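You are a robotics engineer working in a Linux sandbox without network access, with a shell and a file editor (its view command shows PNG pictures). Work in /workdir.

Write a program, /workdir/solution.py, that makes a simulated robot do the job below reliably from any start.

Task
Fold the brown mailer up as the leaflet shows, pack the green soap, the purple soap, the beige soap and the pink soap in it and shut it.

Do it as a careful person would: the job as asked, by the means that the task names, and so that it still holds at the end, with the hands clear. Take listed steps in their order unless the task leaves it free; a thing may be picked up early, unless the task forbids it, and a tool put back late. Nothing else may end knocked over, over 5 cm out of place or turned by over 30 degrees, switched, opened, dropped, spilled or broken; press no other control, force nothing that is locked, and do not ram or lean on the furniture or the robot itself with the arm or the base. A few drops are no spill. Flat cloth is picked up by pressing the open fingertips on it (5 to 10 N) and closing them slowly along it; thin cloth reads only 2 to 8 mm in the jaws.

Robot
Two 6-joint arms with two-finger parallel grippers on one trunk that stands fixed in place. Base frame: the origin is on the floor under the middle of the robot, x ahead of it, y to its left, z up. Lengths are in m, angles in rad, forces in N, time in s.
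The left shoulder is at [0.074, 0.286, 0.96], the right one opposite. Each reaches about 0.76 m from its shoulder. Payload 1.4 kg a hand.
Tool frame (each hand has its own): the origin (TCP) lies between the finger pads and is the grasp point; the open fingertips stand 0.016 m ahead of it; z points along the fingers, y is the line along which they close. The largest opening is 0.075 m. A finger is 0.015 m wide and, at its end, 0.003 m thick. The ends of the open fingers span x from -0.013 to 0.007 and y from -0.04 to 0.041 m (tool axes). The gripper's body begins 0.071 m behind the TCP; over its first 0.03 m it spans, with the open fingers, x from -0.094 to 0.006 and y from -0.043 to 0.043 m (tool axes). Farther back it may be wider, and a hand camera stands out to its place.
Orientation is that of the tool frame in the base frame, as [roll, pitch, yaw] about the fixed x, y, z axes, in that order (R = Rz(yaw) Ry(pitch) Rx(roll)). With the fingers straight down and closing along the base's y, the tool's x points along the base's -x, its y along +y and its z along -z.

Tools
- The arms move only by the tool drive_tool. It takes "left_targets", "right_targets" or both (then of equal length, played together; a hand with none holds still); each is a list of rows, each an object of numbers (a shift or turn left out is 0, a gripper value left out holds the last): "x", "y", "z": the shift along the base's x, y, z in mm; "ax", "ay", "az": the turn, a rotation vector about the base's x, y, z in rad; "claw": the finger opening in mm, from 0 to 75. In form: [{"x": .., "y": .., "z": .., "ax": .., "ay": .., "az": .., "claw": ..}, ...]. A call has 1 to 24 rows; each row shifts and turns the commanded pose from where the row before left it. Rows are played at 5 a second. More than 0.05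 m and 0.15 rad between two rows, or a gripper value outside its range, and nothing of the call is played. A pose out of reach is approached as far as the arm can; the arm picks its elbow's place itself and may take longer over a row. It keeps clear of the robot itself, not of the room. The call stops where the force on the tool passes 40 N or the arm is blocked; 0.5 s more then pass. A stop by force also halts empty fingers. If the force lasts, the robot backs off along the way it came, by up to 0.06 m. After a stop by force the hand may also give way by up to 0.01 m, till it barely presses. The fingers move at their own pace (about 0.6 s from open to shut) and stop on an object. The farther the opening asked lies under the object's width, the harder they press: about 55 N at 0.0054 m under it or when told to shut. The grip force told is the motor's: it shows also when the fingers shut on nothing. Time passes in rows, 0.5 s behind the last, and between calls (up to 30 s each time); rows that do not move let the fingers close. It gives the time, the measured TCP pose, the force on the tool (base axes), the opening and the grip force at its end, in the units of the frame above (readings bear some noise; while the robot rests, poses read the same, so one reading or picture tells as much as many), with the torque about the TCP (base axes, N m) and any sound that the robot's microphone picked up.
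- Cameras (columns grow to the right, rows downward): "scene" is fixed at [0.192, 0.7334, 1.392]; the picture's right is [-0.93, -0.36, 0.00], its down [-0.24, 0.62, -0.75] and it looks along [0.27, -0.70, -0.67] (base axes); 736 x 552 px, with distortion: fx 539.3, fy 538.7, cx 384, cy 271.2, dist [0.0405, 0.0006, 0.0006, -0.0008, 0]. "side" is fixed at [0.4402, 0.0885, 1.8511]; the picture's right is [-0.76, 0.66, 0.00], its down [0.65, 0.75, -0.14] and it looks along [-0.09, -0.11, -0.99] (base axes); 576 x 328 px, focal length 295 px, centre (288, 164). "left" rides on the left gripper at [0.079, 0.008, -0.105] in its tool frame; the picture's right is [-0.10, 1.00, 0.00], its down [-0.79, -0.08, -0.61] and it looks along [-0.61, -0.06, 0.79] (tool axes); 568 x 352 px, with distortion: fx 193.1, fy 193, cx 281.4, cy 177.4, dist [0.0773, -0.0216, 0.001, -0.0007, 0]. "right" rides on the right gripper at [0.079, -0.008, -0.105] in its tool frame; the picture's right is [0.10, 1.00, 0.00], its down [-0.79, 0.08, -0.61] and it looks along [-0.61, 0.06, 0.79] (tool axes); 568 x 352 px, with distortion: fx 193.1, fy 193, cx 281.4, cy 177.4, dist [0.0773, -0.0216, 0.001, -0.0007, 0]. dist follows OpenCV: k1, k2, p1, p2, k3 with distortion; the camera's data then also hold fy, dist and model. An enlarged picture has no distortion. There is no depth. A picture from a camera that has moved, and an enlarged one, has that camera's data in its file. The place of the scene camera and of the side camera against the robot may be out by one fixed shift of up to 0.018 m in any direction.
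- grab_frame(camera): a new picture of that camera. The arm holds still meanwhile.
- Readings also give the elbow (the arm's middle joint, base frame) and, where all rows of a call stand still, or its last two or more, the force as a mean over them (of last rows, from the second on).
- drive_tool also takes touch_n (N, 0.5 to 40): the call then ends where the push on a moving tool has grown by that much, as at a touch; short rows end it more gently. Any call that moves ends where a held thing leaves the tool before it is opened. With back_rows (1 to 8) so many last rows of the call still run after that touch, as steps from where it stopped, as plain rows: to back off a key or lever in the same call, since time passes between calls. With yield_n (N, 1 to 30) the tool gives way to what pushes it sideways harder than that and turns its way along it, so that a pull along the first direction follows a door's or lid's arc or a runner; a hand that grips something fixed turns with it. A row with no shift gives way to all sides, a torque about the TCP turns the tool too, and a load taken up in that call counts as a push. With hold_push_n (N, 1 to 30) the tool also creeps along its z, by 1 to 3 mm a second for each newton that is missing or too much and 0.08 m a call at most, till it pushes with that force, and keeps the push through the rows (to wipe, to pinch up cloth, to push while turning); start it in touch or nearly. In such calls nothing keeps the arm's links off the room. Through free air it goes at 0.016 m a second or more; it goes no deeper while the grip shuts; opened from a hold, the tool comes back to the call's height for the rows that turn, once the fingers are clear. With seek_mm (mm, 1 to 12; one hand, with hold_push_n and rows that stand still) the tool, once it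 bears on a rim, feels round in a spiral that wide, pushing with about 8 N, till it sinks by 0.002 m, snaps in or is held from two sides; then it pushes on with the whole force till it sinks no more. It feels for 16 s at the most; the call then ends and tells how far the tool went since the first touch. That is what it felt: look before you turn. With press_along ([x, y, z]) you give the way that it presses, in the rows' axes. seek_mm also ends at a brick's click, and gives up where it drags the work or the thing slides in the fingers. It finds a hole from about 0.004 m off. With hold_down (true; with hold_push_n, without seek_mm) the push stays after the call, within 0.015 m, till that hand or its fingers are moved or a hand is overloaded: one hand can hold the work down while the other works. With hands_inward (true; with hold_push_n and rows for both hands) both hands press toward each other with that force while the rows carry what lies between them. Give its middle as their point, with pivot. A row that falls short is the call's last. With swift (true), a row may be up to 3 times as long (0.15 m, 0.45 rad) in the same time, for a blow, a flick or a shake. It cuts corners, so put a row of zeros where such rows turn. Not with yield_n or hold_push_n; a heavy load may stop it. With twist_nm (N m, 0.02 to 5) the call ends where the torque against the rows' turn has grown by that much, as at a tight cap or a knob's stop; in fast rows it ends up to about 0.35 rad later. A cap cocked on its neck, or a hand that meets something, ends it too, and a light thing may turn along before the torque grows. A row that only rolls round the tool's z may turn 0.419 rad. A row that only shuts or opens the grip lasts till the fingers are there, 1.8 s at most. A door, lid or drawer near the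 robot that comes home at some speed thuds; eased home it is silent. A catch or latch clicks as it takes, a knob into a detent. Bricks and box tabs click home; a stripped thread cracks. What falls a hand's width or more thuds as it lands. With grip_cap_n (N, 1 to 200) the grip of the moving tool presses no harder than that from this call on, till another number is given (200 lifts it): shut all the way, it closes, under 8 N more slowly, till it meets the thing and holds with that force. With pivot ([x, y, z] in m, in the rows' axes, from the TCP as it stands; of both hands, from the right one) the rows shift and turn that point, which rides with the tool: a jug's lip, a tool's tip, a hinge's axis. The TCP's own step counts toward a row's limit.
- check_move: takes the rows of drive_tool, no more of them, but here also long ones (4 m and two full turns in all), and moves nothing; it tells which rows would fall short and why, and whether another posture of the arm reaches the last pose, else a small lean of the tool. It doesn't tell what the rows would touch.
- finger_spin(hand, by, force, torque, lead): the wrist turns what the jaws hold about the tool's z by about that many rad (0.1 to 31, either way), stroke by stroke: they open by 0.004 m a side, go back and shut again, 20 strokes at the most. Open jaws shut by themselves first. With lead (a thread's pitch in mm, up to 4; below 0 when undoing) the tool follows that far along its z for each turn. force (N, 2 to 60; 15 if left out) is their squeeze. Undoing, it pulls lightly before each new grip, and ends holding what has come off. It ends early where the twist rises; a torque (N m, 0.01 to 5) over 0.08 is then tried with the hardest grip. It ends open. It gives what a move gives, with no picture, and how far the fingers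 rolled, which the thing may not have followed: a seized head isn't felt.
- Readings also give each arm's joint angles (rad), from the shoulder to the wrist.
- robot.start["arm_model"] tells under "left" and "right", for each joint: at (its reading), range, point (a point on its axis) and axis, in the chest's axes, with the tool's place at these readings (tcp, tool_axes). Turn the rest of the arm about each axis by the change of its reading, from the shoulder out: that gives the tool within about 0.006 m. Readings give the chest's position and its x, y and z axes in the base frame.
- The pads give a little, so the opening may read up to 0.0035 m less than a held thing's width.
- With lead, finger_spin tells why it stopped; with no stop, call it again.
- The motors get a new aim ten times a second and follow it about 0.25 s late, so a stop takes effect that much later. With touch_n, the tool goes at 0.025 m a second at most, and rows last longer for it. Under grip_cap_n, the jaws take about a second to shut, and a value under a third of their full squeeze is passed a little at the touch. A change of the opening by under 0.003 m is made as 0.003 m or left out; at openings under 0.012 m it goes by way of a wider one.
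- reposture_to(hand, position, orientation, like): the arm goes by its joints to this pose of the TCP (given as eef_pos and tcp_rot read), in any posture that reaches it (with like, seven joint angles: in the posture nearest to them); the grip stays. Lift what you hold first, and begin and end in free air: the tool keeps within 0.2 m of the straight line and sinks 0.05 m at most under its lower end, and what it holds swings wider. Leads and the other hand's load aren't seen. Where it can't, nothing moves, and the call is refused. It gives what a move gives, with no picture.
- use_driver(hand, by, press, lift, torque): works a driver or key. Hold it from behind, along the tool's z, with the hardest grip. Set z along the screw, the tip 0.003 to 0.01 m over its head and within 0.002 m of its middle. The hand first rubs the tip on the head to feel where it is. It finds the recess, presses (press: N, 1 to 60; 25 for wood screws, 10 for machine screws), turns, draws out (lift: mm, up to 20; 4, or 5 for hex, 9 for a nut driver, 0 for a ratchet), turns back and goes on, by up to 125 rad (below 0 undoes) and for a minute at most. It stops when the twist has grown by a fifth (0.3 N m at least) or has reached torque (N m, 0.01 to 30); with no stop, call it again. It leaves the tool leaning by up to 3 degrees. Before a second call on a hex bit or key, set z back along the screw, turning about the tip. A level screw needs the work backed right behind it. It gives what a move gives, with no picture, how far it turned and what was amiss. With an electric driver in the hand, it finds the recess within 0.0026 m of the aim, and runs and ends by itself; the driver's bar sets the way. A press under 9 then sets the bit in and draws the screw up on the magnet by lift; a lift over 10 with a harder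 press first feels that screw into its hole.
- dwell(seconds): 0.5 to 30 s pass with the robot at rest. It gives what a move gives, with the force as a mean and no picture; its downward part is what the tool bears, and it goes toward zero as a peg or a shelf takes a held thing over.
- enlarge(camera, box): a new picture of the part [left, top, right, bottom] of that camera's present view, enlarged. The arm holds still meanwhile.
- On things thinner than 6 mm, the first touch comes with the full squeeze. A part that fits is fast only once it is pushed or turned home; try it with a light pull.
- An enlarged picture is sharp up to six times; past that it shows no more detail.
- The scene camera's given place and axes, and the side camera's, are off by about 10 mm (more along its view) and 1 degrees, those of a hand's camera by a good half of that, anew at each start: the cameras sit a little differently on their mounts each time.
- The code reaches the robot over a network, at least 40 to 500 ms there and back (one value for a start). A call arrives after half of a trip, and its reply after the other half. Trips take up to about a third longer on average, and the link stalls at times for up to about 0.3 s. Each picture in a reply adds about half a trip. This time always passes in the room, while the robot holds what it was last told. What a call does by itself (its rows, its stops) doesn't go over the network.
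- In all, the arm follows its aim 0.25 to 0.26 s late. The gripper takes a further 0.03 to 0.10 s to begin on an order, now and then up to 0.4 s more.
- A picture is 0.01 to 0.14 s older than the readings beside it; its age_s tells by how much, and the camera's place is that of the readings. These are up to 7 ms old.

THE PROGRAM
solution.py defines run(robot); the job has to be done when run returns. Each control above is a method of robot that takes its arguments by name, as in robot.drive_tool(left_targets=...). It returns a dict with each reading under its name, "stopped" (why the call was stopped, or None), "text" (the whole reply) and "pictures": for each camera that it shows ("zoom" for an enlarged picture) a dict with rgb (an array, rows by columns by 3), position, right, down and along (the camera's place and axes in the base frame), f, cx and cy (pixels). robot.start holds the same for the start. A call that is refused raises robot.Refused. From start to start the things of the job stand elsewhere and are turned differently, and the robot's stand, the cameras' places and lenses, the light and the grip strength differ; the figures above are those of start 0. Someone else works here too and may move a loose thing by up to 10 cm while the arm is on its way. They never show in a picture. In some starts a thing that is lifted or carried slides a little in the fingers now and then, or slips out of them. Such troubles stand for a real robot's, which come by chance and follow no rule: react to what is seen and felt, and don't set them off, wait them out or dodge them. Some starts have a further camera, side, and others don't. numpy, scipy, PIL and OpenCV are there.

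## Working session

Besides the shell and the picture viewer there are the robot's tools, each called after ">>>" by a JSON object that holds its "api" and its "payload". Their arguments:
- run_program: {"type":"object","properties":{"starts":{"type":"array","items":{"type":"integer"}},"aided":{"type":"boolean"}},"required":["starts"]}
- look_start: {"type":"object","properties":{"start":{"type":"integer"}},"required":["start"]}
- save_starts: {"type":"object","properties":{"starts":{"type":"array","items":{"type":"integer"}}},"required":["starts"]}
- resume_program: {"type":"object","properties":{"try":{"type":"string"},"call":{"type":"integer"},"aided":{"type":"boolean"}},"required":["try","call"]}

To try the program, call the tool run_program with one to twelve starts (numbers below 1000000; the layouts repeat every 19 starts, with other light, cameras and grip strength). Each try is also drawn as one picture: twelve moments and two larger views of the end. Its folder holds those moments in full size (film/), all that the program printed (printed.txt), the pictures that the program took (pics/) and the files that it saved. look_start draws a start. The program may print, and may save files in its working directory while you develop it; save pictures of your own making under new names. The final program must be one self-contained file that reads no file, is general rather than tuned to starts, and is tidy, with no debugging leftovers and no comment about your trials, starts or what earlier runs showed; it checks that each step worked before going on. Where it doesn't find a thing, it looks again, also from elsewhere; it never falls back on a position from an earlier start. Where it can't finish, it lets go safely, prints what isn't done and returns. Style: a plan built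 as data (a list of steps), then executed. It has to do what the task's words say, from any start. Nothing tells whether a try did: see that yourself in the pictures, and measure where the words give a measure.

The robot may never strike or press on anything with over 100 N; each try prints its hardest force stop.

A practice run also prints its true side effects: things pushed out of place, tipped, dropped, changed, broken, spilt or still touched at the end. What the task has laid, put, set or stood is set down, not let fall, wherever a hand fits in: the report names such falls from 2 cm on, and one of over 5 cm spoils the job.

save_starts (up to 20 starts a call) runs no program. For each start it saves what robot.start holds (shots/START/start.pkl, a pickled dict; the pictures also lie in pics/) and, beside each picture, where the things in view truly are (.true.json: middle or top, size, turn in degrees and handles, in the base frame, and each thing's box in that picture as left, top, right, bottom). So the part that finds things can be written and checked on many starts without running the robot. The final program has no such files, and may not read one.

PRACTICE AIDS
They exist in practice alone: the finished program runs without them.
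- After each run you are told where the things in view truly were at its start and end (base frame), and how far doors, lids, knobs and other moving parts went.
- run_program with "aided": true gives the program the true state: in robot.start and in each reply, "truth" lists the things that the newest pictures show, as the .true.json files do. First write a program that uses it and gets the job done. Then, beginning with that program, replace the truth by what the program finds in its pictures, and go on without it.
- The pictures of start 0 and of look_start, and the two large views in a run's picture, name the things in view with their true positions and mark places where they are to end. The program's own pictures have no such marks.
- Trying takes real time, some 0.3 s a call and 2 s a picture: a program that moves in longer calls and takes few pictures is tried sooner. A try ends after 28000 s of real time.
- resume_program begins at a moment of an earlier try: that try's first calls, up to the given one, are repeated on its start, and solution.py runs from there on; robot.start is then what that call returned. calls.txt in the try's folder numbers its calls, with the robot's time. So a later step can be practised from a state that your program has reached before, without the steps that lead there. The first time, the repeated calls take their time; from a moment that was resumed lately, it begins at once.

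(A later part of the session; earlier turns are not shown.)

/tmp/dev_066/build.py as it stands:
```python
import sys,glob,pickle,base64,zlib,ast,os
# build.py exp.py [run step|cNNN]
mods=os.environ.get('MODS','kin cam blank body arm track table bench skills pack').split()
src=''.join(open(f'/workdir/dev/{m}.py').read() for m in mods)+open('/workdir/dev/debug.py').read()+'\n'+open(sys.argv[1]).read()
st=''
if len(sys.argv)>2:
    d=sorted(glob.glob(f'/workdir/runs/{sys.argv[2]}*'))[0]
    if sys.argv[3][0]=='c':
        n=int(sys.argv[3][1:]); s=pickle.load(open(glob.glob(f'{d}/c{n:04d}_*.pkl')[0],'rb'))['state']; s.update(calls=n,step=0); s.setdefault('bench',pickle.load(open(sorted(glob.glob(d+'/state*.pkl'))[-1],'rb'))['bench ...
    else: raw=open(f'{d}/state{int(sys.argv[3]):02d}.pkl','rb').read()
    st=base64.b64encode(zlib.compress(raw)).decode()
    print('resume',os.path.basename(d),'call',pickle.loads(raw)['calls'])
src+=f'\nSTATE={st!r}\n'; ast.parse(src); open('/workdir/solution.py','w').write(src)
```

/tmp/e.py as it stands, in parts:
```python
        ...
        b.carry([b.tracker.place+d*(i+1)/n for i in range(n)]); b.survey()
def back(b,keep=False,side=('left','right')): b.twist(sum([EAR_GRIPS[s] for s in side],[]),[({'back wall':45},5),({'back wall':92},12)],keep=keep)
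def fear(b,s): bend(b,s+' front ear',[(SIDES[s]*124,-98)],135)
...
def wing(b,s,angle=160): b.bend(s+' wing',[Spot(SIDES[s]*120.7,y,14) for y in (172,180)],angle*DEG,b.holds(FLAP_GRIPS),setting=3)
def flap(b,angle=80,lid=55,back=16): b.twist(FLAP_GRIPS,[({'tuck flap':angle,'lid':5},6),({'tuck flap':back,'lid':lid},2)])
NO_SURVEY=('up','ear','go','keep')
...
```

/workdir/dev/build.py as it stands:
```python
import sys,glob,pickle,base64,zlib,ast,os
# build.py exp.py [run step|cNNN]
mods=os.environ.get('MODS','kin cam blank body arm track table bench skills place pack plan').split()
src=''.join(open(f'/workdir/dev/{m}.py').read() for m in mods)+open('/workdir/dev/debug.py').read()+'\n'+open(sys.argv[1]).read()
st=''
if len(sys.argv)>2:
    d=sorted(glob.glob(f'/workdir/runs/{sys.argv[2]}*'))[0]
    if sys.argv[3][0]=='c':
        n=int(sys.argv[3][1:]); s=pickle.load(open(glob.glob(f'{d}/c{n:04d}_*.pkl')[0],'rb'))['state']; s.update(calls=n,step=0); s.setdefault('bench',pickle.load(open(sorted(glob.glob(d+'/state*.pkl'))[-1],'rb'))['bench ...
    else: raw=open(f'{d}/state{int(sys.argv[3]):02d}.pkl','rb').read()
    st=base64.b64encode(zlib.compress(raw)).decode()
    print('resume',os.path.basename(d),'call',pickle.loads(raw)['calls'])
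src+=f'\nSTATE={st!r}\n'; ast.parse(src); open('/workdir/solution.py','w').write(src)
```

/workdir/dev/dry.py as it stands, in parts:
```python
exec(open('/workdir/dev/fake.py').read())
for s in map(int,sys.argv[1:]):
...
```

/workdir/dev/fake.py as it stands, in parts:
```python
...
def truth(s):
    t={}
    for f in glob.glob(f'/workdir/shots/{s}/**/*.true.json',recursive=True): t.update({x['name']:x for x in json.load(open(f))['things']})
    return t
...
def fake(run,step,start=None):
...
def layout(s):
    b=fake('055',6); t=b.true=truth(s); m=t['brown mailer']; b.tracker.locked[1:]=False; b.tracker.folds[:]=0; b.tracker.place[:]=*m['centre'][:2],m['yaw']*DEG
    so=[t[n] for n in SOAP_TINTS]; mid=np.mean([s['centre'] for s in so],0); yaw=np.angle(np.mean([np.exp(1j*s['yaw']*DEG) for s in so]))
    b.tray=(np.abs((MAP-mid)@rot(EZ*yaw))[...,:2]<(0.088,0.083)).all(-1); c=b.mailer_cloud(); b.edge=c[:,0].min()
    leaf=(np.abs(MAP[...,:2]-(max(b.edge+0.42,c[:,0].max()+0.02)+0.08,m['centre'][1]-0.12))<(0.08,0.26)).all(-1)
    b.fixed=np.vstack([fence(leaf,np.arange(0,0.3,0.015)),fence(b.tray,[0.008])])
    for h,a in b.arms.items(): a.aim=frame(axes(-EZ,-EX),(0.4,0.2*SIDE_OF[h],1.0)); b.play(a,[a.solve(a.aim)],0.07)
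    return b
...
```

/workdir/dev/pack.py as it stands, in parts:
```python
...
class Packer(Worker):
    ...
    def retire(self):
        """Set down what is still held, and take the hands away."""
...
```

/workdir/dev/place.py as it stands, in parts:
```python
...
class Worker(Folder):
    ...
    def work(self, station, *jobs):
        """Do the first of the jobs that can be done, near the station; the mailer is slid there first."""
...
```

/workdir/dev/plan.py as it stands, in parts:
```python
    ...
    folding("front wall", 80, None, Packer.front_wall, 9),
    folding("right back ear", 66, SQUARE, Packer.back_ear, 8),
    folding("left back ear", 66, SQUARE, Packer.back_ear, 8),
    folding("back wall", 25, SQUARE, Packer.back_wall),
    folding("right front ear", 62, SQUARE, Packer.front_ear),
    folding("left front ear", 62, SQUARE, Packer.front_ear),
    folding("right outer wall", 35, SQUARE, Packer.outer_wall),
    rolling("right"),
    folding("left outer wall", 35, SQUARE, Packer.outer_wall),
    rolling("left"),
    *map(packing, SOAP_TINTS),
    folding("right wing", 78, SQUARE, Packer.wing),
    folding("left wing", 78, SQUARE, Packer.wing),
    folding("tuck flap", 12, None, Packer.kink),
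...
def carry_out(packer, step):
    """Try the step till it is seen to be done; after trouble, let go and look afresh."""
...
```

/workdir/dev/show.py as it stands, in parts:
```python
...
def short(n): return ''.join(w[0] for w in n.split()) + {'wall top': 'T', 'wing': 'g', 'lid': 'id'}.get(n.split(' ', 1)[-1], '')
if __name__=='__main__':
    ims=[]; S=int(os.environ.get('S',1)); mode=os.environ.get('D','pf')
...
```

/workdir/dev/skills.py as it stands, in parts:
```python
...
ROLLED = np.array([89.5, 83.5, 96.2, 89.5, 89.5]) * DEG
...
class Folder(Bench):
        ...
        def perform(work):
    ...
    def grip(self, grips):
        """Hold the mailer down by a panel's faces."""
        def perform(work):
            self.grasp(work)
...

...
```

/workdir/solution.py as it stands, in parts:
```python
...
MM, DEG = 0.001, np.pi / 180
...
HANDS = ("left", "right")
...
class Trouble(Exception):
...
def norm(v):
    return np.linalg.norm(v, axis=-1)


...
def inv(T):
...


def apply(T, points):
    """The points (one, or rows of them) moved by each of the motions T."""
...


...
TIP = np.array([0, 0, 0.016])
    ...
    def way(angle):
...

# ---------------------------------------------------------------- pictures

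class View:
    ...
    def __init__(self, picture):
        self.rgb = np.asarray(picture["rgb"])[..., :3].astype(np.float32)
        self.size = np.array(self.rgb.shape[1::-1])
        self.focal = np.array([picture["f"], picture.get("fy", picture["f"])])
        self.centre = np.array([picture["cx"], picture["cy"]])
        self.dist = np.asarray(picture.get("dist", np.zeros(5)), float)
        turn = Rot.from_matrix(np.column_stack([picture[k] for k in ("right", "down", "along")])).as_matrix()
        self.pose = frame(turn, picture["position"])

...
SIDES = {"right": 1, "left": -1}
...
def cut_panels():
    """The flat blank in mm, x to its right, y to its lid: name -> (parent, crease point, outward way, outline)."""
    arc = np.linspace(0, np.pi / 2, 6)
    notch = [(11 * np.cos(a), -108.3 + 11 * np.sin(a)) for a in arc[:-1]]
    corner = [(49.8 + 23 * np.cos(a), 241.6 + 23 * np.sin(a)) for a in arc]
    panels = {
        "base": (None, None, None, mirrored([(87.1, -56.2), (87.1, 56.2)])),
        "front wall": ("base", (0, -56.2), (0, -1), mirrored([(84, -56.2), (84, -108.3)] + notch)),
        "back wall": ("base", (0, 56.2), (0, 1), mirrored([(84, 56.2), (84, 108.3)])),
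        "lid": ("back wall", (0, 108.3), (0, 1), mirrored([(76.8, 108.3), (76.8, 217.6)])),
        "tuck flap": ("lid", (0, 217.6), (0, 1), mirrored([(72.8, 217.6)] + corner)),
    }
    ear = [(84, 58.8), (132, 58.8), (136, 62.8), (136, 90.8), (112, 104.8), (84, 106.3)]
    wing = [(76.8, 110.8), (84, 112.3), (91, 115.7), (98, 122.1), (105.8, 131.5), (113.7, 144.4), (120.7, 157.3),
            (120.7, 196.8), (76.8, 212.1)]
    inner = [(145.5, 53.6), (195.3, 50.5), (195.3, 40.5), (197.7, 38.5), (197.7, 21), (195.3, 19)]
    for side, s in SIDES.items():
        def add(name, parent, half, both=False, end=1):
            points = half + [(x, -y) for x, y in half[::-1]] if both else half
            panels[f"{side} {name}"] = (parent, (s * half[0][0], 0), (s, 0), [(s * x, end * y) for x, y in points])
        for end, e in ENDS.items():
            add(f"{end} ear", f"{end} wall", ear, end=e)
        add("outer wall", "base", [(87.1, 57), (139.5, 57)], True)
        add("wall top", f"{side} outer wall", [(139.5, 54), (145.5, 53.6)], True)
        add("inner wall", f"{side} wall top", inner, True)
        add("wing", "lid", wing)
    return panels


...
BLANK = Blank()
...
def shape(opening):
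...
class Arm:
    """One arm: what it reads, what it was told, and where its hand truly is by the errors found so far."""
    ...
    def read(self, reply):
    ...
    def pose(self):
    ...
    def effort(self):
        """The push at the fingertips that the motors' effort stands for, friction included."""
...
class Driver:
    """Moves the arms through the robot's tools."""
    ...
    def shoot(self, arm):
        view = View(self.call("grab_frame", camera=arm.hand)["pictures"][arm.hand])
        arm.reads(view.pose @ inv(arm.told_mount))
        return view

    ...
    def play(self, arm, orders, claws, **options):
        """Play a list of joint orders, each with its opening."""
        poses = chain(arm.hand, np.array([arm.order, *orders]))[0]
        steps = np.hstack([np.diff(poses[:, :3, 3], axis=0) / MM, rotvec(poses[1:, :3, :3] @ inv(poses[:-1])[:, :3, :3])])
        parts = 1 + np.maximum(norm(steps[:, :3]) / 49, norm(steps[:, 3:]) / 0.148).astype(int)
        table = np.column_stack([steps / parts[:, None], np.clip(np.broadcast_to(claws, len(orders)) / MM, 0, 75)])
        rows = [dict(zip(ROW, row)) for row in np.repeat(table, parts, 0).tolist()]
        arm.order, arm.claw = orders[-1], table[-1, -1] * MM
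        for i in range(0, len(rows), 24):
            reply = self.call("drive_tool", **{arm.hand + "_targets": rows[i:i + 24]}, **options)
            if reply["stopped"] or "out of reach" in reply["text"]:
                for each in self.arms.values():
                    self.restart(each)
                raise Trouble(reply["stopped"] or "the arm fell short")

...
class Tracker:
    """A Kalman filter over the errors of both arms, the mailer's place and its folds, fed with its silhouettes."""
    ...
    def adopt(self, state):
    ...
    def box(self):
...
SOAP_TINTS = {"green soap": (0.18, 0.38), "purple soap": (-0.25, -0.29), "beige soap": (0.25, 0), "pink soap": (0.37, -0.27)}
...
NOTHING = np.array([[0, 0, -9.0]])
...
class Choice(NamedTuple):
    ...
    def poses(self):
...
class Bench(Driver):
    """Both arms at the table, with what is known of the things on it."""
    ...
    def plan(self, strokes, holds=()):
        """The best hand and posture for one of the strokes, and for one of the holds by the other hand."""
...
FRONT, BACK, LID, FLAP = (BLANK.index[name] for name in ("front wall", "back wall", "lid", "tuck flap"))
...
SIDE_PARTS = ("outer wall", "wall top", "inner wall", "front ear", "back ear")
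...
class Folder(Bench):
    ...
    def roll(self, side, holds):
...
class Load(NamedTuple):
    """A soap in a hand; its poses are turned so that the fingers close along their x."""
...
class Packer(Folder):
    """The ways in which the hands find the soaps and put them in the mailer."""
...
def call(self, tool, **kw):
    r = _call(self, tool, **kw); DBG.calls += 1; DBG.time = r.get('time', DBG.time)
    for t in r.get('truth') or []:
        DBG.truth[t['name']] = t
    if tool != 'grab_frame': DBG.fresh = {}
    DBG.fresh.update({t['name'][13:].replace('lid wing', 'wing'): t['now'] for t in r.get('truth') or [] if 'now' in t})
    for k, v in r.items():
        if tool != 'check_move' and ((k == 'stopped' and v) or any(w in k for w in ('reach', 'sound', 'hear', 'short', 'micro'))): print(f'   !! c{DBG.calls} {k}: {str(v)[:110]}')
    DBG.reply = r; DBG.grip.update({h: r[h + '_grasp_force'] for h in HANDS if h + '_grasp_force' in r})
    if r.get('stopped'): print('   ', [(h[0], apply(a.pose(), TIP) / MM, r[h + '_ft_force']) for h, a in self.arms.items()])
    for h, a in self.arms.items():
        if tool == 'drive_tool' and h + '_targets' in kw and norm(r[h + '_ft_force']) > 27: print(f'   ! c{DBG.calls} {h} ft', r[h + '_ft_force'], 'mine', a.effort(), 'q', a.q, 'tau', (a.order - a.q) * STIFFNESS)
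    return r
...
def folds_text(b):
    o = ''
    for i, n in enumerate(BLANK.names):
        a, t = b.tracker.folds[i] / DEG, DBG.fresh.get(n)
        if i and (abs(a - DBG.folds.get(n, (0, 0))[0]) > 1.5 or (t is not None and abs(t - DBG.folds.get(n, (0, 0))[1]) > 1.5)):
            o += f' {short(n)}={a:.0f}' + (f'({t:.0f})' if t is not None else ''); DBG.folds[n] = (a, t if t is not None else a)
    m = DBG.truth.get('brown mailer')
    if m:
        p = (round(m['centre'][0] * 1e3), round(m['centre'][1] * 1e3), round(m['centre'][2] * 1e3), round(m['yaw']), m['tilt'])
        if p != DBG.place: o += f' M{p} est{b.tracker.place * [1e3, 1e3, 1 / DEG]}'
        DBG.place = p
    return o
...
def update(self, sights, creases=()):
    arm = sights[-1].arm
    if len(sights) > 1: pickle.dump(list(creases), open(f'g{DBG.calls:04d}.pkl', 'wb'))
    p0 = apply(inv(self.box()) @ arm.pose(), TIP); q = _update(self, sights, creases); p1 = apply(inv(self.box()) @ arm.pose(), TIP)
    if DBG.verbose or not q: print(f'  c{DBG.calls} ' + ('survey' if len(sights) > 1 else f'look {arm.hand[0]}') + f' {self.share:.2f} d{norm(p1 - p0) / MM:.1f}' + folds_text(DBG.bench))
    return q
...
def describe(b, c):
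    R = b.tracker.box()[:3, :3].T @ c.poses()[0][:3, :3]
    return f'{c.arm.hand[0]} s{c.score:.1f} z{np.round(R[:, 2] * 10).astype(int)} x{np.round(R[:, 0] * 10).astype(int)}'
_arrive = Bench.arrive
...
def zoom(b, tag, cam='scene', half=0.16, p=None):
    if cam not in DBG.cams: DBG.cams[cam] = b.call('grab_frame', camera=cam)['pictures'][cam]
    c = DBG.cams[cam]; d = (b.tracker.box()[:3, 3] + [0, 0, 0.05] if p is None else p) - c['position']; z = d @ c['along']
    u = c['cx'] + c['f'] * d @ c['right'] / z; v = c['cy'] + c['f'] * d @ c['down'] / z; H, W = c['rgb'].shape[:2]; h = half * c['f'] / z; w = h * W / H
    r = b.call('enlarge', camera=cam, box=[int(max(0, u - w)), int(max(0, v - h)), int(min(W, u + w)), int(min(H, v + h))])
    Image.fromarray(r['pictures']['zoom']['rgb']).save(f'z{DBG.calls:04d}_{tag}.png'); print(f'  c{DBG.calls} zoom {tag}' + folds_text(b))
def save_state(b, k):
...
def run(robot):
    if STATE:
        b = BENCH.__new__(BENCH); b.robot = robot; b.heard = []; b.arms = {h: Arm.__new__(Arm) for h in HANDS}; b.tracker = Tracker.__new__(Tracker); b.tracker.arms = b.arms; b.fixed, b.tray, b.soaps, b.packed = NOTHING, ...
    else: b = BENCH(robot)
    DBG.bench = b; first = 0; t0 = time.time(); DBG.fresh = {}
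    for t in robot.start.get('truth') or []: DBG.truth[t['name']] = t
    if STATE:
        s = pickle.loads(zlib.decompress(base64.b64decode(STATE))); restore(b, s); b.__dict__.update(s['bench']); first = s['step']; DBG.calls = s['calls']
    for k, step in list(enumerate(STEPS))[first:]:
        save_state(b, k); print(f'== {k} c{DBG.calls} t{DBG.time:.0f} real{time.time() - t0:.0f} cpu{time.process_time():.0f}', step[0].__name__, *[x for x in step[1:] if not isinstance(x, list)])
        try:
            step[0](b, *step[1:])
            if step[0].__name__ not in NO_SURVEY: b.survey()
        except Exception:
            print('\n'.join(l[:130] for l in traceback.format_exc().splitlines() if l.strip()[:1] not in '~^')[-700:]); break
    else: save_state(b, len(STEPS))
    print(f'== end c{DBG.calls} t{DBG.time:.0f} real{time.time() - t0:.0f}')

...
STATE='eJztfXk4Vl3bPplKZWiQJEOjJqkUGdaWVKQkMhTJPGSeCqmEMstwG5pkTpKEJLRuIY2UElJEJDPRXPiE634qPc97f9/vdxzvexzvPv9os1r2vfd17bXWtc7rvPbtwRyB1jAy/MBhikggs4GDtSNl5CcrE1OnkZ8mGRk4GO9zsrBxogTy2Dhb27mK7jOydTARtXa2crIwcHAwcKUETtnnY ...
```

```bash
cd /workdir && cat > dev/maps.py <<'E'
exec(open('/workdir/dev/fake.py').read())
def stage(b,k):
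    f=b.tracker.folds; f[:]=0
    def S(n,a): f[BLANK.index[n]]=a*DEG
    seq=[('front wall',82),('right back ear',17),('right back ear',78),('left back ear',17),('left back ear',78),('back wall',33),('right front ear',70),('left front ear',70),('right outer wall',44),'right',('left outer wall',44),'left',('right wing',90),('left wing',90),('tuck flap',18),('tuck flap',62),('lid',48)]
    for s in seq[:k]:
        if isinstance(s,str): f[SIDE_PARTS[s]]=ROLLED; f[[FRONT,BACK]]=90*DEG
        else: S(*s)
    s=seq[k] if k<len(seq) else ('lid',90)
    if isinstance(s,str): return 'roll '+s,lambda: b.roll(s)
    n=s[0]; m={('tuck flap',18):'kink',('tuck flap',62):'flap',('lid',48):'lid',('lid',90):'tuck'}.get(s) or ('_'.join(n.split()[1:]) if n.split()[0] in SIDES else n.replace(' ','_'))
    return f'{n} {s[1]}',lambda: getattr(b,m)(n)
if __name__=='__main__':
  b=layout(11); b.fixed=NOTHING; b.tray=None
  XS,YS,AS=(0.31,0.36,0.41,0.46,0.51),(0.35,0.25,0.15,0.05),(-130,-110,-90,-70,-50,-30)
  for k in map(int,sys.argv[1:]):
    name,job=stage(b,k); t0=time.time(); o=''
    for x in XS[::-1]:
        o+=f'{x} '
        for a in AS:
            for y in YS:
                b.tracker.place[:]=x,y,a*DEG; w=b.plan(job()); o+='.' if w is None else w.work.arm.hand[0]
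            o+=' '
        o+='\n'
    print(f'[{k}] {name} ({time.time()-t0:.0f}s)\n'+o,end='',flush=True)
E
(python3 dev/maps.py 1 2 3 4 5 6 7 8 9 > /tmp/m1.txt 2>&1 &) ; (python3 dev/maps.py 10 11 12 13 15 16 17 > /tmp/m2.txt 2>&1 &)
cat > dev/debug.py <<'E'


# ================================================================ DEV ONLY
import pickle, base64, zlib, time, traceback, copy, builtins
from PIL import Image
np.set_printoptions(suppress=True, linewidth=200, precision=1)
class DBG: fresh = {}; calls = 0; truth = {}; time = 0; folds = {}; place = None; cams = {}; grip = {}; probes = 1; states = 0; brief = ''; step = 0; stop = 99
LOG = open('log.txt', 'w', buffering=1)
def print(*a): builtins.print(*a, file=LOG)
def short(n): return ''.join(w[0] for w in n.split()) + {'wall top': 'T', 'wing': 'g', 'lid': 'id'}.get(n.split(' ', 1)[-1], '')
_call = Driver.call
def call(self, tool, **kw):
    r = _call(self, tool, **kw); DBG.calls += 1; DBG.time = r.get('time', DBG.time)
    for t in r.get('truth') or []:
        DBG.truth[t['name']] = t
    if tool != 'grab_frame': DBG.fresh = {}
    DBG.fresh.update({t['name'][13:].replace('lid wing', 'wing'): t['now'] for t in r.get('truth') or [] if 'now' in t})
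    for k, v in r.items():
        if tool != 'check_move' and ((k == 'stopped' and v) or any(w in k for w in ('reach', 'sound', 'hear', 'short', 'micro'))): print(f'   !! c{DBG.calls} {k}: {str(v)[:110]}')
    DBG.reply = r; DBG.grip.update({h: r[h + '_grasp_force'] for h in HANDS if h + '_grasp_force' in r})
    if r.get('stopped'): print('   ', [(h[0], apply(a.pose(), TIP) / MM, r[h + '_ft_force']) for h, a in self.arms.items()])
    for h, a in self.arms.items():
        if tool == 'drive_tool' and h + '_targets' in kw and norm(r[h + '_ft_force']) > 30: print(f'   ! c{DBG.calls} {h} ft', r[h + '_ft_force'], 'mine', a.effort())
    return r
Driver.call = call
def snapshot(b):
    t = b.tracker
    return copy.deepcopy(dict(arms={h: dict(a.__dict__, load=a.load and tuple(a.load)) for h, a in b.arms.items()}, tracker={k: v for k, v in t.__dict__.items() if k != 'arms'}))
def restore(b, s):
    for h, a in b.arms.items():
        a.card_tint = a.load = a.way_out = a.anchor = None; a.__dict__.update({k: v for k, v in copy.deepcopy(s['arms'][h]).items() if k != 'holds'})
        if a.load: a.load = Load(*a.load)
    b.tracker.locked = np.arange(17) == 0; b.tracker.__dict__.update(copy.deepcopy(s['tracker'])); b.tracker.adopt(b.tracker.state)
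_shoot = Bench.shoot
def shoot(self, arm):
    v = _shoot(self, arm); r = DBG.reply
    pickle.dump(dict(pic={k: x for k, x in r['pictures'][arm.hand].items() if k != 'rgb'}, rgb=cv2.imencode('.png', r['pictures'][arm.hand]['rgb'])[1], hand=arm.hand, state=snapshot(self), truth=r.get('truth'), r={k: x for k, x in r.items() if k not in ('pictures', 'truth')}), open(f'c{DBG.calls:04d}_{arm.hand}.pkl', 'wb'))
    return v
Bench.shoot = shoot
def folds_text(b):
    o = ''
    for i, n in enumerate(BLANK.names):
        a, t = b.tracker.folds[i] / DEG, DBG.fresh.get(n)
        if i and (abs(a - DBG.folds.get(n, (0, 0))[0]) > 2.5 or (t is not None and abs(t - DBG.folds.get(n, (0, 0))[1]) > 2.5)):
            o += f' {short(n)}={a:.0f}' + (f'({t:.0f})' if t is not None else ''); DBG.folds[n] = (a, t if t is not None else a)
    m = DBG.truth.get('brown mailer')
    p = (round(m['centre'][0] * 1e3), round(m['centre'][1] * 1e3), round(m['centre'][2] * 1e3) - 741, round(m['yaw']), m['tilt']) if m else tuple(np.round(b.tracker.place * [1e3, 1e3, 1 / DEG]).astype(int).tolist())
    if DBG.place is None or np.abs(np.subtract(p, DBG.place)).max() > 2:
        o += ' M' + str(p).replace(' ', ''); DBG.place = p
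    return o
_update = Tracker.update
def update(self, sights, creases=()):
    arm = sights[-1].arm
    if len(sights) > 1: pickle.dump(list(creases), open(f'g{DBG.calls:04d}.pkl', 'wb'))
    p0 = apply(inv(self.box()) @ arm.pose(), TIP); q = _update(self, sights, creases); p1 = apply(inv(self.box()) @ arm.pose(), TIP)
    print(f'  c{DBG.calls} ' + ('survey' if len(sights) > 1 else f'look {arm.hand[0]}') + f' {self.share:.2f} d{norm(p1 - p0) / MM:.1f}' + folds_text(DBG.bench))
    return q
Tracker.update = update
def describe(b, c):
    R = b.tracker.box()[:3, :3].T @ c.poses()[0][:3, :3]
    return f'{c.arm.hand[0]} s{c.score:.1f} z{np.round(R[:, 2] * 10).astype(int)} x{np.round(R[:, 0] * 10).astype(int)}'
_do = Bench.do
def do(self, way):
    name = way.job.perform.__qualname__.split('.')[1]; DBG.brief += name[0]
    print(f'  c{DBG.calls} {name} at{np.round(self.tracker.place * [1e3, 1e3, 1 / DEG]).astype(int)}', describe(self, way.work), '| hold ' + describe(self, way.hold) if way.hold else '')
    return _do(self, way)
Bench.do = do
def probe(b, arm, tag=''):
    if DBG.probes: b.shoot(arm)
    T = inv(b.tracker.box()) @ arm.pose()
    print(f'  c{DBG.calls} . {tag} tip{apply(T, TIP) / MM} w{arm.opening / MM:.1f} g{DBG.grip.get(arm.hand, 0):.0f} F{np.round(b.tracker.box()[:3, :3].T @ arm.effort()).astype(int)}' + folds_text(b))
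Bench.probe = probe
def zoom(b, tag, cam='scene', half=0.16, p=None):
    if cam not in DBG.cams: DBG.cams[cam] = b.call('grab_frame', camera=cam)['pictures'][cam]
    c = DBG.cams[cam]; d = (b.tracker.box()[:3, 3] + [0, 0, 0.05] if p is None else p) - c['position']; z = d @ c['along']
    u = c['cx'] + c['f'] * d @ c['right'] / z; v = c['cy'] + c['f'] * d @ c['down'] / z; H, W = c['rgb'].shape[:2]; h = half * c['f'] / z; w = h * W / H
    r = b.call('enlarge', camera=cam, box=[int(max(0, u - w)), int(max(0, v - h)), int(min(W, u + w)), int(min(H, v + h))])
    Image.fromarray(r['pictures']['zoom']['rgb']).save(f'z{DBG.calls:04d}_{tag}.png'); print(f'  c{DBG.calls} zoom {tag}' + folds_text(b))
def save_state(b, k):
    s = snapshot(b)
    s['bench'] = {n: v for n, v in b.__dict__.items() if n not in ('robot', 'arms', 'tracker')}
    s['calls'] = DBG.calls; s['step'] = k
    pickle.dump(s, open(f'state{DBG.states:02d}.pkl', 'wb')); DBG.states += 1
def run(robot):
    t0 = time.time(); first = 0
    if STATE:
        b = Packer.__new__(Packer); b.robot = robot; b.heard = []; b.arms = {h: Arm.__new__(Arm) for h in HANDS}; b.tracker = Tracker.__new__(Tracker); b.tracker.arms = b.arms
        b.fixed, b.tray, b.soaps, b.packed, b.clicks, b.edge = NOTHING, None, dict.fromkeys(SOAP_TINTS), set(), dict.fromkeys(SIDES, 0), 0.2
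        s = pickle.loads(zlib.decompress(base64.b64decode(STATE))); restore(b, s); b.__dict__.update(s['bench']); first = s['step']; DBG.calls = s['calls']
    else: b = Packer(robot)
    DBG.bench = b; ok = True
    for t in robot.start.get('truth') or []: DBG.truth[t['name']] = t
    try:
        for k, step in list(enumerate(PLAN))[first:DBG.stop]:
            def act(b):
                print(f'== {k} s{DBG.states} c{DBG.calls} t{DBG.time:.0f} real{time.time() - t0:.0f} cpu{time.process_time():.0f}', step.what); save_state(b, k)
                try: step.act(b)
                except Exception: DBG.brief += '!'; raise
            DBG.brief += f' {k}'
            ok = carry_out(b, step._replace(act=act))
            if not ok: break
        print(f'== {k + ok} s{DBG.states} c{DBG.calls} end'); save_state(b, k + ok)
        if DBG.stop == 99: b.retire()
    except Exception:
        ok = False; print(traceback.format_exc()); DBG.brief += ' CRASH ' + traceback.format_exc().splitlines()[-1][:100]
    builtins.print('OK' if ok else 'FAIL', f't{DBG.time:.0f} real{time.time() - t0:.0f}', DBG.brief)
E
echo "DBG.stop=7" > /tmp/e.py; python3 dev/build.py /tmp/e.py; python3 -c "
import runpy; runpy.run_path('/workdir/solution.py')"; rm -f log.txt
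```

```text
(no output)
```

>>> {"api": "run_program", "payload": {"starts": [11,13], "aided": true}}

```text
start 11: the program ran to its end; ended at 603 s after 335 calls; force stops 1, the hardest at 40 N; side effects: none; picture: runs/067_start11/film.png
truly, at the start (base frame, m): brown mailer middle [0.373, 0.154, 0.741], turned -109.0 degrees; green soap middle [0.428, -0.239, 0.754], turned 149.0 degrees; brown mailer inside top [0.377, 0.152, 0.742], turned -109.0 degrees; purple soap middle [0.358, -0.204, 0.754], turned 152.0 degrees; beige soap middle [0.396, -0.303, 0.754], turned 155.0 degrees; pink soap middle [0.326, -0.269, 0.754], turned 158.0 degrees; green soap tray middle [0.377, -0.254, 0.745], turned 154.0 degrees; brown mailer right front ear middle [0.261, 0.077, 0.741], turned to -0.0 degrees (shut 90.0, open 0.0); brown mailer right wall top middle [0.327, 0.019, 0.741], turned to 0.0 degrees (shut 90.0, open 0.0); brown mailer right inner wall middle [0.318, -0.008, 0.741], turned to 0.0 degrees (shut 90.0, open 0.0); brown mailer right outer wall middle [0.337, 0.046, 0.741], turned to -0.0 degrees (shut 90.0, open 0.0); brown mailer right back ear middle [0.415, 0.024, 0.741], turned to 0.0 degrees (shut 90.0, open 0.0); brown mailer front wall middle [0.295, 0.18, 0.741], turned to 0.0 degrees (shut 90.0, open 0.0); brown mailer back wall middle [0.451, 0.127, 0.741], turned to -0.0 degrees (shut 90.0, open 0.0); brown mailer right lid wing middle [0.498, 0.009, 0.741], turned to 0.0 degrees (shut 90.0, open 0.0); brown mailer left front ear middle [0.332, 0.283, 0.741], turned to -0.0 degrees (shut 90.0, open 0.0)
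truly, at the end (base frame, m): brown mailer middle [0.37, 0.099, 0.741], turned -67.0 degrees; green soap middle [0.428, -0.239, 0.754], turned 149.0 degrees; brown mailer inside top [0.374, 0.101, 0.742], turned -67.0 degrees; purple soap middle [0.358, -0.204, 0.754], turned 152.0 degrees; beige soap middle [0.396, -0.303, 0.754], turned 155.0 degrees; pink soap middle [0.326, -0.269, 0.754], turned 158.0 degrees; brown mailer left back ear middle [0.398, 0.203, 0.775], turned to 89.3 degrees (shut 90.0, open 0.0); brown mailer left lid wing middle [0.473, 0.248, 0.791], turned to 0.1 degrees (shut 90.0, open 0.0); brown mailer right front ear middle [0.374, 0.006, 0.767], turned to 83.3 degrees (shut 90.0, open 0.0); brown mailer right wall top middle [0.427, -0.032, 0.741], turned to 0.0 degrees (shut 90.0, open 0.0); brown mailer right inner wall middle [0.438, -0.058, 0.741], turned to -0.0 degrees (shut 90.0, open 0.0); brown mailer right outer wall middle [0.415, -0.005, 0.741], turned to 0.1 degrees (shut 90.0, open 0.0); brown mailer right back ear middle [0.465, 0.048, 0.775], turned to 89.2 degrees (shut 90.0, open 0.0); brown mailer left front ear middle [0.304, 0.168, 0.767], turned to 77.3 degrees (shut 90.0, open 0.0); brown mailer left outer wall middle [0.326, 0.204, 0.741], turned to 0.1 degrees (shut 90.0, open 0.0); brown mailer left wall top middle [0.314, 0.23, 0.741], turned to -0.0 degrees (shut 90.0, open 0.0)
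truly, parts that move: brown mailer right front ear turns from 90 (shut) to 0 (open) degrees: -0 at the start, -23.2 to 154.3 on the way, 83.3 at the end; brown mailer right wall top turns from 90 (shut) to 0 (open) degrees: 0 at the start, 0 to 0 on the way, 0 at the end; brown mailer right inner wall turns from 90 (shut) to 0 (open) degrees: 0 at the start, 0 to 0 on the way, -0 at the end; brown mailer right outer wall turns from 90 (shut) to 0 (open) degrees: -0 at the start, -0 to 3.5 on the way, 0.1 at the end; brown mailer right back ear turns from 90 (shut) to 0 (open) degrees: 0 at the start, 0 to 154.5 on the way, 89.2 at the end; brown mailer front wall turns from 90 (shut) to 0 (open) degrees: 0 at the start, 0 to 145.6 on the way, 86.9 at the end; brown mailer back wall turns from 90 (shut) to 0 (open) degrees: -0 at the start, -0 to 69.7 on the way, 27.6 at the end; brown mailer right lid wing turns from 90 (shut) to 0 (open) degrees: 0 at the start, 0 to 1.3 on the way, 1.3 at the end
OK t602 real817  0 1pp!ppp 2pb 3pb 4ct 5b 6b

start 13: the program ran to its end; ended at 1708 s after 888 calls; force stops 0; side effects: none; picture: runs/067_start13/film.png
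truly, at the start (base frame, m): brown mailer middle [0.482, 0.269, 0.741], turned -96.0 degrees; green soap middle [0.527, -0.05, 0.754], turned -55.0 degrees; brown mailer inside top [0.486, 0.268, 0.742], turned -96.0 degrees; purple soap middle [0.577, -0.11, 0.754], turned -52.0 degrees; beige soap middle [0.583, -0.004, 0.754], turned -49.0 degrees; pink soap middle [0.633, -0.064, 0.754], turned -46.0 degrees; brown mailer right front ear middle [0.39, 0.169, 0.741], turned to -0.0 degrees (shut 90.0, open 0.0); brown mailer front wall middle [0.401, 0.278, 0.741], turned to 0.0 degrees (shut 90.0, open 0.0); brown mailer right outer wall middle [0.47, 0.156, 0.741], turned to -0.0 degrees (shut 90.0, open 0.0); brown mailer right wall top middle [0.467, 0.127, 0.741], turned to 0.0 degrees (shut 90.0, open 0.0); brown mailer right inner wall middle [0.463, 0.098, 0.741], turned to 0.0 degrees (shut 90.0, open 0.0); brown mailer left front ear middle [0.414, 0.386, 0.741], turned to -0.0 degrees (shut 90.0, open 0.0); brown mailer right back ear middle [0.551, 0.151, 0.741], turned to 0.0 degrees (shut 90.0, open 0.0); brown mailer back wall middle [0.564, 0.259, 0.741], turned to -0.0 degrees (shut 90.0, open 0.0); brown mailer left outer wall middle [0.495, 0.381, 0.741], turned to -0.0 degrees (shut 90.0, open 0.0); brown mailer left wall top middle [0.498, 0.41, 0.741], turned to 0.0 degrees (shut 90.0, open 0.0)
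truly, at the end (base frame, m): brown mailer middle [0.472, 0.29, 0.741], turned -66.0 degrees; green soap middle [0.527, -0.05, 0.754], turned -55.0 degrees; brown mailer inside top [0.475, 0.292, 0.743], turned -66.0 degrees; purple soap middle [0.577, -0.11, 0.754], turned -52.0 degrees; beige soap middle [0.583, -0.004, 0.754], turned -49.0 degrees; pink soap middle [0.633, -0.064, 0.754], turned -46.0 degrees; brown mailer left back ear middle [0.502, 0.423, 0.741], turned to 0.0 degrees (shut 90.0, open 0.0); brown mailer left outer wall middle [0.426, 0.395, 0.741], turned to 0.4 degrees (shut 90.0, open 0.0); brown mailer right front ear middle [0.442, 0.159, 0.75], turned to 0.0 degrees (shut 90.0, open 0.0); brown mailer left wall top middle [0.414, 0.421, 0.742], turned to -0.0 degrees (shut 90.0, open 0.0); brown mailer left lid wing middle [0.584, 0.445, 0.741], turned to 0.0 degrees (shut 90.0, open 0.0); brown mailer front wall middle [0.398, 0.258, 0.75], turned to 19.5 degrees (shut 90.0, open 0.0); brown mailer right outer wall middle [0.517, 0.186, 0.741], turned to 0.2 degrees (shut 90.0, open 0.0); brown mailer left inner wall middle [0.403, 0.447, 0.742], turned to -0.0 degrees (shut 90.0, open 0.0); brown mailer right wall top middle [0.529, 0.16, 0.741], turned to 0.0 degrees (shut 90.0, open 0.0); brown mailer back wall middle [0.547, 0.324, 0.741], turned to -0.0 degrees (shut 90.0, open 0.0)
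truly, parts that move: brown mailer right front ear turns from 90 (shut) to 0 (open) degrees: -0 at the start, -0 to -0 on the way, 0 at the end; brown mailer front wall turns from 90 (shut) to 0 (open) degrees: 0 at the start, 0 to 88.4 on the way, 19.5 at the end; brown mailer right outer wall turns from 90 (shut) to 0 (open) degrees: -0 at the start, -0 to 0.3 on the way, 0.2 at the end; brown mailer right wall top turns from 90 (shut) to 0 (open) degrees: 0 at the start, 0 to 0 on the way, 0 at the end; brown mailer right inner wall turns from 90 (shut) to 0 (open) degrees: 0 at the start, 0 to 0 on the way, -0 at the end; brown mailer left front ear turns from 90 (shut) to 0 (open) degrees: -0 at the start, -0 to -0 on the way, 0 at the end; brown mailer right back ear turns from 90 (shut) to 0 (open) degrees: 0 at the start, 0 to 0.1 on the way, 0.1 at the end; brown mailer back wall turns from 90 (shut) to 0 (open) degrees: -0 at the start, -0.7 to -0 on the way, -0 at the end
FAIL t1708 real1829  0 1cpccccccc!ccccccc!ccccccc!cccc!cccccpccccpccccccpccp
```

```bash
cd /workdir && cut -c1-170 runs/067_start11/log.txt | head -120; cat /tmp/m1.txt /tmp/m2.txt
```

```text
== 0 s0 c0 t0 real0 cpu1 finding the mailer
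  c20 survey 0.99 d14.9 M(373,154,0,-109,0)
== 1 s1 c24 t28 real23 cpu3 folding the front wall
  c24 pinch at[ 378  153 -108] l s1.9 z[  1   0 -10] x[10  0  1] 
  c26 look l 0.94 d2.4
  c36 . up tip[ 22.6 -69.4  15.9] w51.8 g0 F[  0   2 -16] fw=0(16)
  c42 survey 0.98 d5.6 fw=15
== 1 s2 c42 t63 real63 cpu6 folding the front wall
  c42 pinch at[ 380  155 -108] r s0.6 z[-3  0 -9] x[ 9  0 -3] 
  c44 look r 0.95 d5.3
  c52 . up tip[ 55.4 -63.1  22.9] w54.3 g2 F[  1   3 -17] fw=16(59)
   !! c53 stopped: stopped in row 2 (right hand): the force on the tool passed its limit at 40 N (the readings are from after the
    [('l', array([409.9, 268.6, 832.6]), [0.6, -0.5, 0.4]), ('r', array([299. , 126. , 770.7]), [3.4, 1.3, 3.4])]
folding the front wall: stopped in row 2 (right hand): the force on the tool passed its limit at 40 N (the readings are from after the stop); the commanded pose is now th
  c61 survey 0.98 d11.2 fw=25 M(377,149,0,-108,0)
== 1 s3 c61 t96 real97 cpu8 folding the front wall
  c61 pinch at[ 382  151 -108] r s0.8 z[-3  0 -9] x[ 9  0 -3] 
  c63 look r 0.95 d5.6
  c71 . up tip[ 55.7 -61.9  21.2] w49.0 g5 F[  0   3 -16] fw=25(68)
  c76 survey 0.98 d9.5 fw=31 M(380,149,0,-108,0)
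== 1 s4 c76 t124 real126 cpu11 folding the front wall
  c76 pinch at[ 385  150 -108] r s0.8 z[-4  0 -9] x[ 9  0 -4] 
  c78 look r 0.93 d4.4
  c86 . up tip[ 54.6 -40.5  10.3] w17.6 g0 F[  1   1 -19] fw=31(130)
  c92 survey 0.98 d4.7 fw=67
== 1 s5 c92 t158 real156 cpu14 folding the front wall
  c92 pinch at[ 383  148 -108] r s0.7 z[-6  0 -8] x[ 8  0 -6] 
  c94 look r 0.95 d3.9
  c102 . up tip[ 23.6 -18.2  15.1] w23.5 g6 F[  2   1 -22] fw=67(144) rfe=0(-16) lfe=0(-16)
  c108 survey 0.95 d7.8 fw=87 rfe=-8 lfe=0(-8) M(379,144,0,-107,0)
== 2 s6 c108 t203 real212 cpu17 folding the right back ear
  c108 pinch at[ 384  145 -107] l s2.0 z[  0   1 -10] x[  0 -10  -1] 
  c111 look l 0.94 d2.4
  c121 . up tip[97.9 78.2 17.8] w57.1 g6 F[ -2   0 -17] rbe=0(45)
  c127 survey 0.95 d3.5 rbe=19(19)
== 2 s7 c127 t249 real266 cpu20 folding the right back ear
  c127 bend at[ 382  144 -107] r s3.8 z[-7  0 -7] x[  0 -10   0] | hold l s3.1 z[  0   0 -10] x[10  0  0]
  c129 look l 0.94 d0.5
  c135 look r 0.93 d1.9
  c142 . set miss[-1.1 -0.  -0. ] tip[129.1  76.8   5.8] w0.0 g39 F[-4  0 -4]
  c156 . bent miss[-0.7 -1.6 -4.4] holder[-0.3 -0.1  0. ] tip[51.9 77.4 17.8] w0.0 g38 F[ 0 -1  0] rbe=19(154)
  c166 survey 0.97 d1.7 rbe=91(90)
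== 3 s8 c166 t307 real350 cpu23 folding the left back ear
  c166 pinch at[ 383  145 -107] l s2.0 z[  0   1 -10] x[  0 -10  -1] 
  c169 look l 0.96 d2.4
  c179 . up tip[-99.3  78.9  16.7] w52.6 g7 F[  3  -1 -15] lbe=0(41)
  c185 survey 0.97 d5.3 lbe=17(16) M(376,140,0,-108,0)
== 3 s9 c185 t352 real402 cpu26 folding the left back ear
  c185 bend at[ 380  141 -108] l s3.7 z[ 5  5 -7] x[ 7 -7  0] | hold r s2.7 z[ -2  -1 -10] x[ 9  2 -3]
  c187 look r 0.93 d4.7
  c194 look l 0.95 d4.0
  c202 . set miss[ 0.   0.2 -2. ] tip[-133.1   77.6    0.3] w0.0 g44 F[ 1  2 -2]
  c217 . bent miss[-2.5 -1.2 -3.7] holder[-0. -0.  0.] tip[-50.5  75.2  20.1] w0.0 g44 F[0 2 1] lbe=17(155)
  c227 survey 0.96 d1.2 lbe=90(89)
== 4 s10 c227 t419 real496 cpu29 folding the back wall
  c227 carry at[ 381  141 -107] r s3.0 z[ -2   1 -10] x[10  0 -2] 
  c229 look r 0.95 d5.8
  c243 survey 0.98 d1.9 lfe=-8 M(373,97,0,-67,0)
  c243 twist at[378  99 -67] l s1.6 z[  0  -2 -10] x[  0 -10   2] 
  c245 look l 0.96 d1.0
  c252 . twisted tip[-83.6  41.1  42. ] w1.4 g56 F[  1   6 -15] bw=-0(70) lbe=90(96) M(358,101,0,-72,0)
  c260 survey 0.94 d4.4 bw=29 lbe=91(90) M(372,99,0,-67,0)
== 5 s11 c260 t483 real583 cpu34 folding the right front ear
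  c260 bend at[376 101 -67] r s4.1 z[-4  2 -9] x[-9  0  4] | hold l s1.8 z[ 5  0 -9] x[-9  0 -5]
  c263 look l 0.94 d1.8
  c270 look r 0.96 d2.9 M(372,102,0,-67,0)
  c274 . set miss[-0.6  0.2 -1.3] tip[118.4 -73.3  29.9] w0.0 g44 F[-1 -1  0]
  c288 . bent miss[-3.9  5.   0.6] holder[-1.   0.3 -0. ] tip[ 59.8 -32.1  34. ] w0.0 g44 F[1 1 1] rfe=-8(142)
  c298 survey 0.92 d1.0 rfe=72(83)
== 6 s12 c298 t543 real701 cpu38 folding the left front ear
  c298 bend at[377 101 -67] l s3.6 z[ 5 -2 -8] x[ 7 -3  6] | hold r s2.9 z[ -3   1 -10] x[10  0 -3]
  c301 look r 0.90 d5.5
  c308 look l 0.93 d5.9 M(370,99,0,-67,0)
  c313 . set miss[ 0.7 -0.6  0.1] tip[-117.9  -80.1   33.7] w0.0 g43 F[ 4 -1 -3]
  c325 . bent miss[-0.  -1.   1.3] holder[0.3 0.1 0. ] tip[-64.2 -29.1  34.3] w0.0 g42 F[ 2  1 -1] lfe=-8(138)
  c335 survey 0.93 d0.3 rfe=80(83) lfe=71(77)
== 7 s13 c335 end
[1] right back ear 17 (3s)
0.51 llll lll. ll.. ll.. .... .... 
0.46 llll llll lll. lll. ll.. ll.. 
0.41 llll llll llll lllr lllr lll. 
0.36 llll llll llll llll llll llll 
0.31 llll llll llll llll llll llll 
[2] right back ear 78 (27s)
0.51 rrrr .rrr ..rr ..rr ...r .... 
0.46 rrrr rrrr .rrr ..rr ..rr .... 
0.41 rrrr rrrr .rrr .rrr ..rr ...r 
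0.36 rrrr rrrr rrrr .rrr .rrr ..rr 
0.31 rrrr rrrr rrrr rrrr .rrr .rrr 
[3] left back ear 17 (2s)
0.51 .... llll lll. lll. lll. ll.. 
0.46 llll llll llll llll lll. lll. 
0.41 llll llll llll llll llll lllr 
0.36 llll llll llll llll llll llll 
0.31 llll llll llll llll llll llll 
[4] left back ear 78 (24s)
0.51 .... ...l ...l ..ll ...l ...l 
0.46 ..ll ..ll ..ll ..ll ..ll ..ll 
0.41 ..ll .lll ..ll ..ll ..ll ..ll 
0.36 .lll .lll .lll .lll .lll .lll 
0.31 .lll .lll .lll .lll .lll .... 
[5] back wall 33 (7s)
0.51 ...r .... .... .... ..ll llll 
0.46 l.rr .... .... .... .lll llll 
0.41 ..rr l..r .... .lll ..ll llll 
0.36 .... .... .... .... .... .... 
0.31 ll.. ll.. .... ll.. ll.. ll.. 
[6] right front ear 70 (60s)
0.51 rrrr rrrr rrrr .rrr ..rr .... 
0.46 rrrr rrrr rrrr rrrr .rrr .... 
0.41 rrrr rrrr rrrr rrrr r.rr .... 
0.36 rrrr rrrr rrrr rrrr .r.. .... 
0.31 .... rrrr rrrr .rr. r... .... 
[7] left front ear 70 (44s)
0.51 .lll .lll .lll ..ll ...l ...l 
0.46 .lll .lll .lll .lll ..ll ..ll 
0.41 .lll llll llll .lll ..ll ..ll 
0.36 .l.. llll llll llll .lll ..ll 
0.31 .... .... llll llll llll .... 
[8] right outer wall 44 (42s)
0.51 rrrr rrrr rrrr rrrr ..r. .... 
0.46 rrrr rrrr rrrr rrrr .rrr .... 
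0.41 rrrr rrrr rrrr rrrr rrrr .... 
0.36 .... rrrr rrrr rrrr rrrr .... 
0.31 .... rrrr rrrr rrrr r.r. .... 
[9] roll right (46s)
0.51 .... .... .... .... ..rr .... 
0.46 .... .... .... .rrr .rrr .... 
0.41 .... .... .rrr ...r .... .... 
0.36 .... .... .... .... .... .... 
0.31 .... .... .... .... .... .... 
[10] left outer wall 44 (24s)
0.51 .... ..ll .lll ..l. .... .... 
0.46 .... .lll .lll ..l. .... .... 
0.41 ..ll .lll .lll .ll. .... .... 
0.36 ..ll .lll llll .lll .... .... 
0.31 .... ..ll llll ...l .... .... 
[11] roll left (43s)
0.51 .lll .lll .lll ..l. .... .... 
0.46 .lll .lll .lll ..l. .... .... 
0.41 .lll .lll .lll .ll. .... .... 
0.36 .... llll llll .... .... .... 
0.31 .... .... .... .... .... .... 
[12] right wing 90 (65s)
0.51 rr.l r... ...r .rrr ...r .... 
0.46 rrrl rrl. ..rr rrrr ..rr .... 
0.41 rrrl rrlr rrrr rrrr .rrr .... 
0.36 rrrl rrrr rrrr rrrr rrrr ..rr 
0.31 rrrr rrrr rrrr rrrr rrrr .rrr 
[13] left wing 90 (45s)
0.51 ...l ..ll ...l .... ...r ..rr 
0.46 ..ll .lll ..ll .... ...r ..rr 
0.41 .lll .lll .lll ...l ...r ..rr 
0.36 llll llll .lll ..ll .... .... 
0.31 llll llll llll .lll .... .... 
[15] tuck flap 62 (2s)
0.51 lll. ll.. ..ll llll llll llll 
0.46 lllr ll.l l.ll llll llll llll 
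0.41 lllr ll.r llll llll llll llll 
0.36 lllr llrr lllr llll llll llll 
0.31 lllr lllr llll llll llll llll 
[16] lid 48 (1s)
0.51 l... .... .... ...l .lll llll 
0.46 l..r ...r .... ..ll .lll llll 
0.41 l..r ...r ...r ..ll .lll llll 
0.36 l..r ...r .... ..ll .lll llll 
0.31 l... .... .... .... .ll. lll. 
[17] lid 90 (20s)
0.51 ..ll ..ll ...r .rrr .rrr .rrr 
0.46 .lll ..ll ..rr .rrr .rrr .rrr 
0.41 llll .lll ..rr rrrr rrrr .rrr 
0.36 llll .lll ..ll rrrr rrrr rrrr 
0.31 .... .... .... .... .... rrrr 
```

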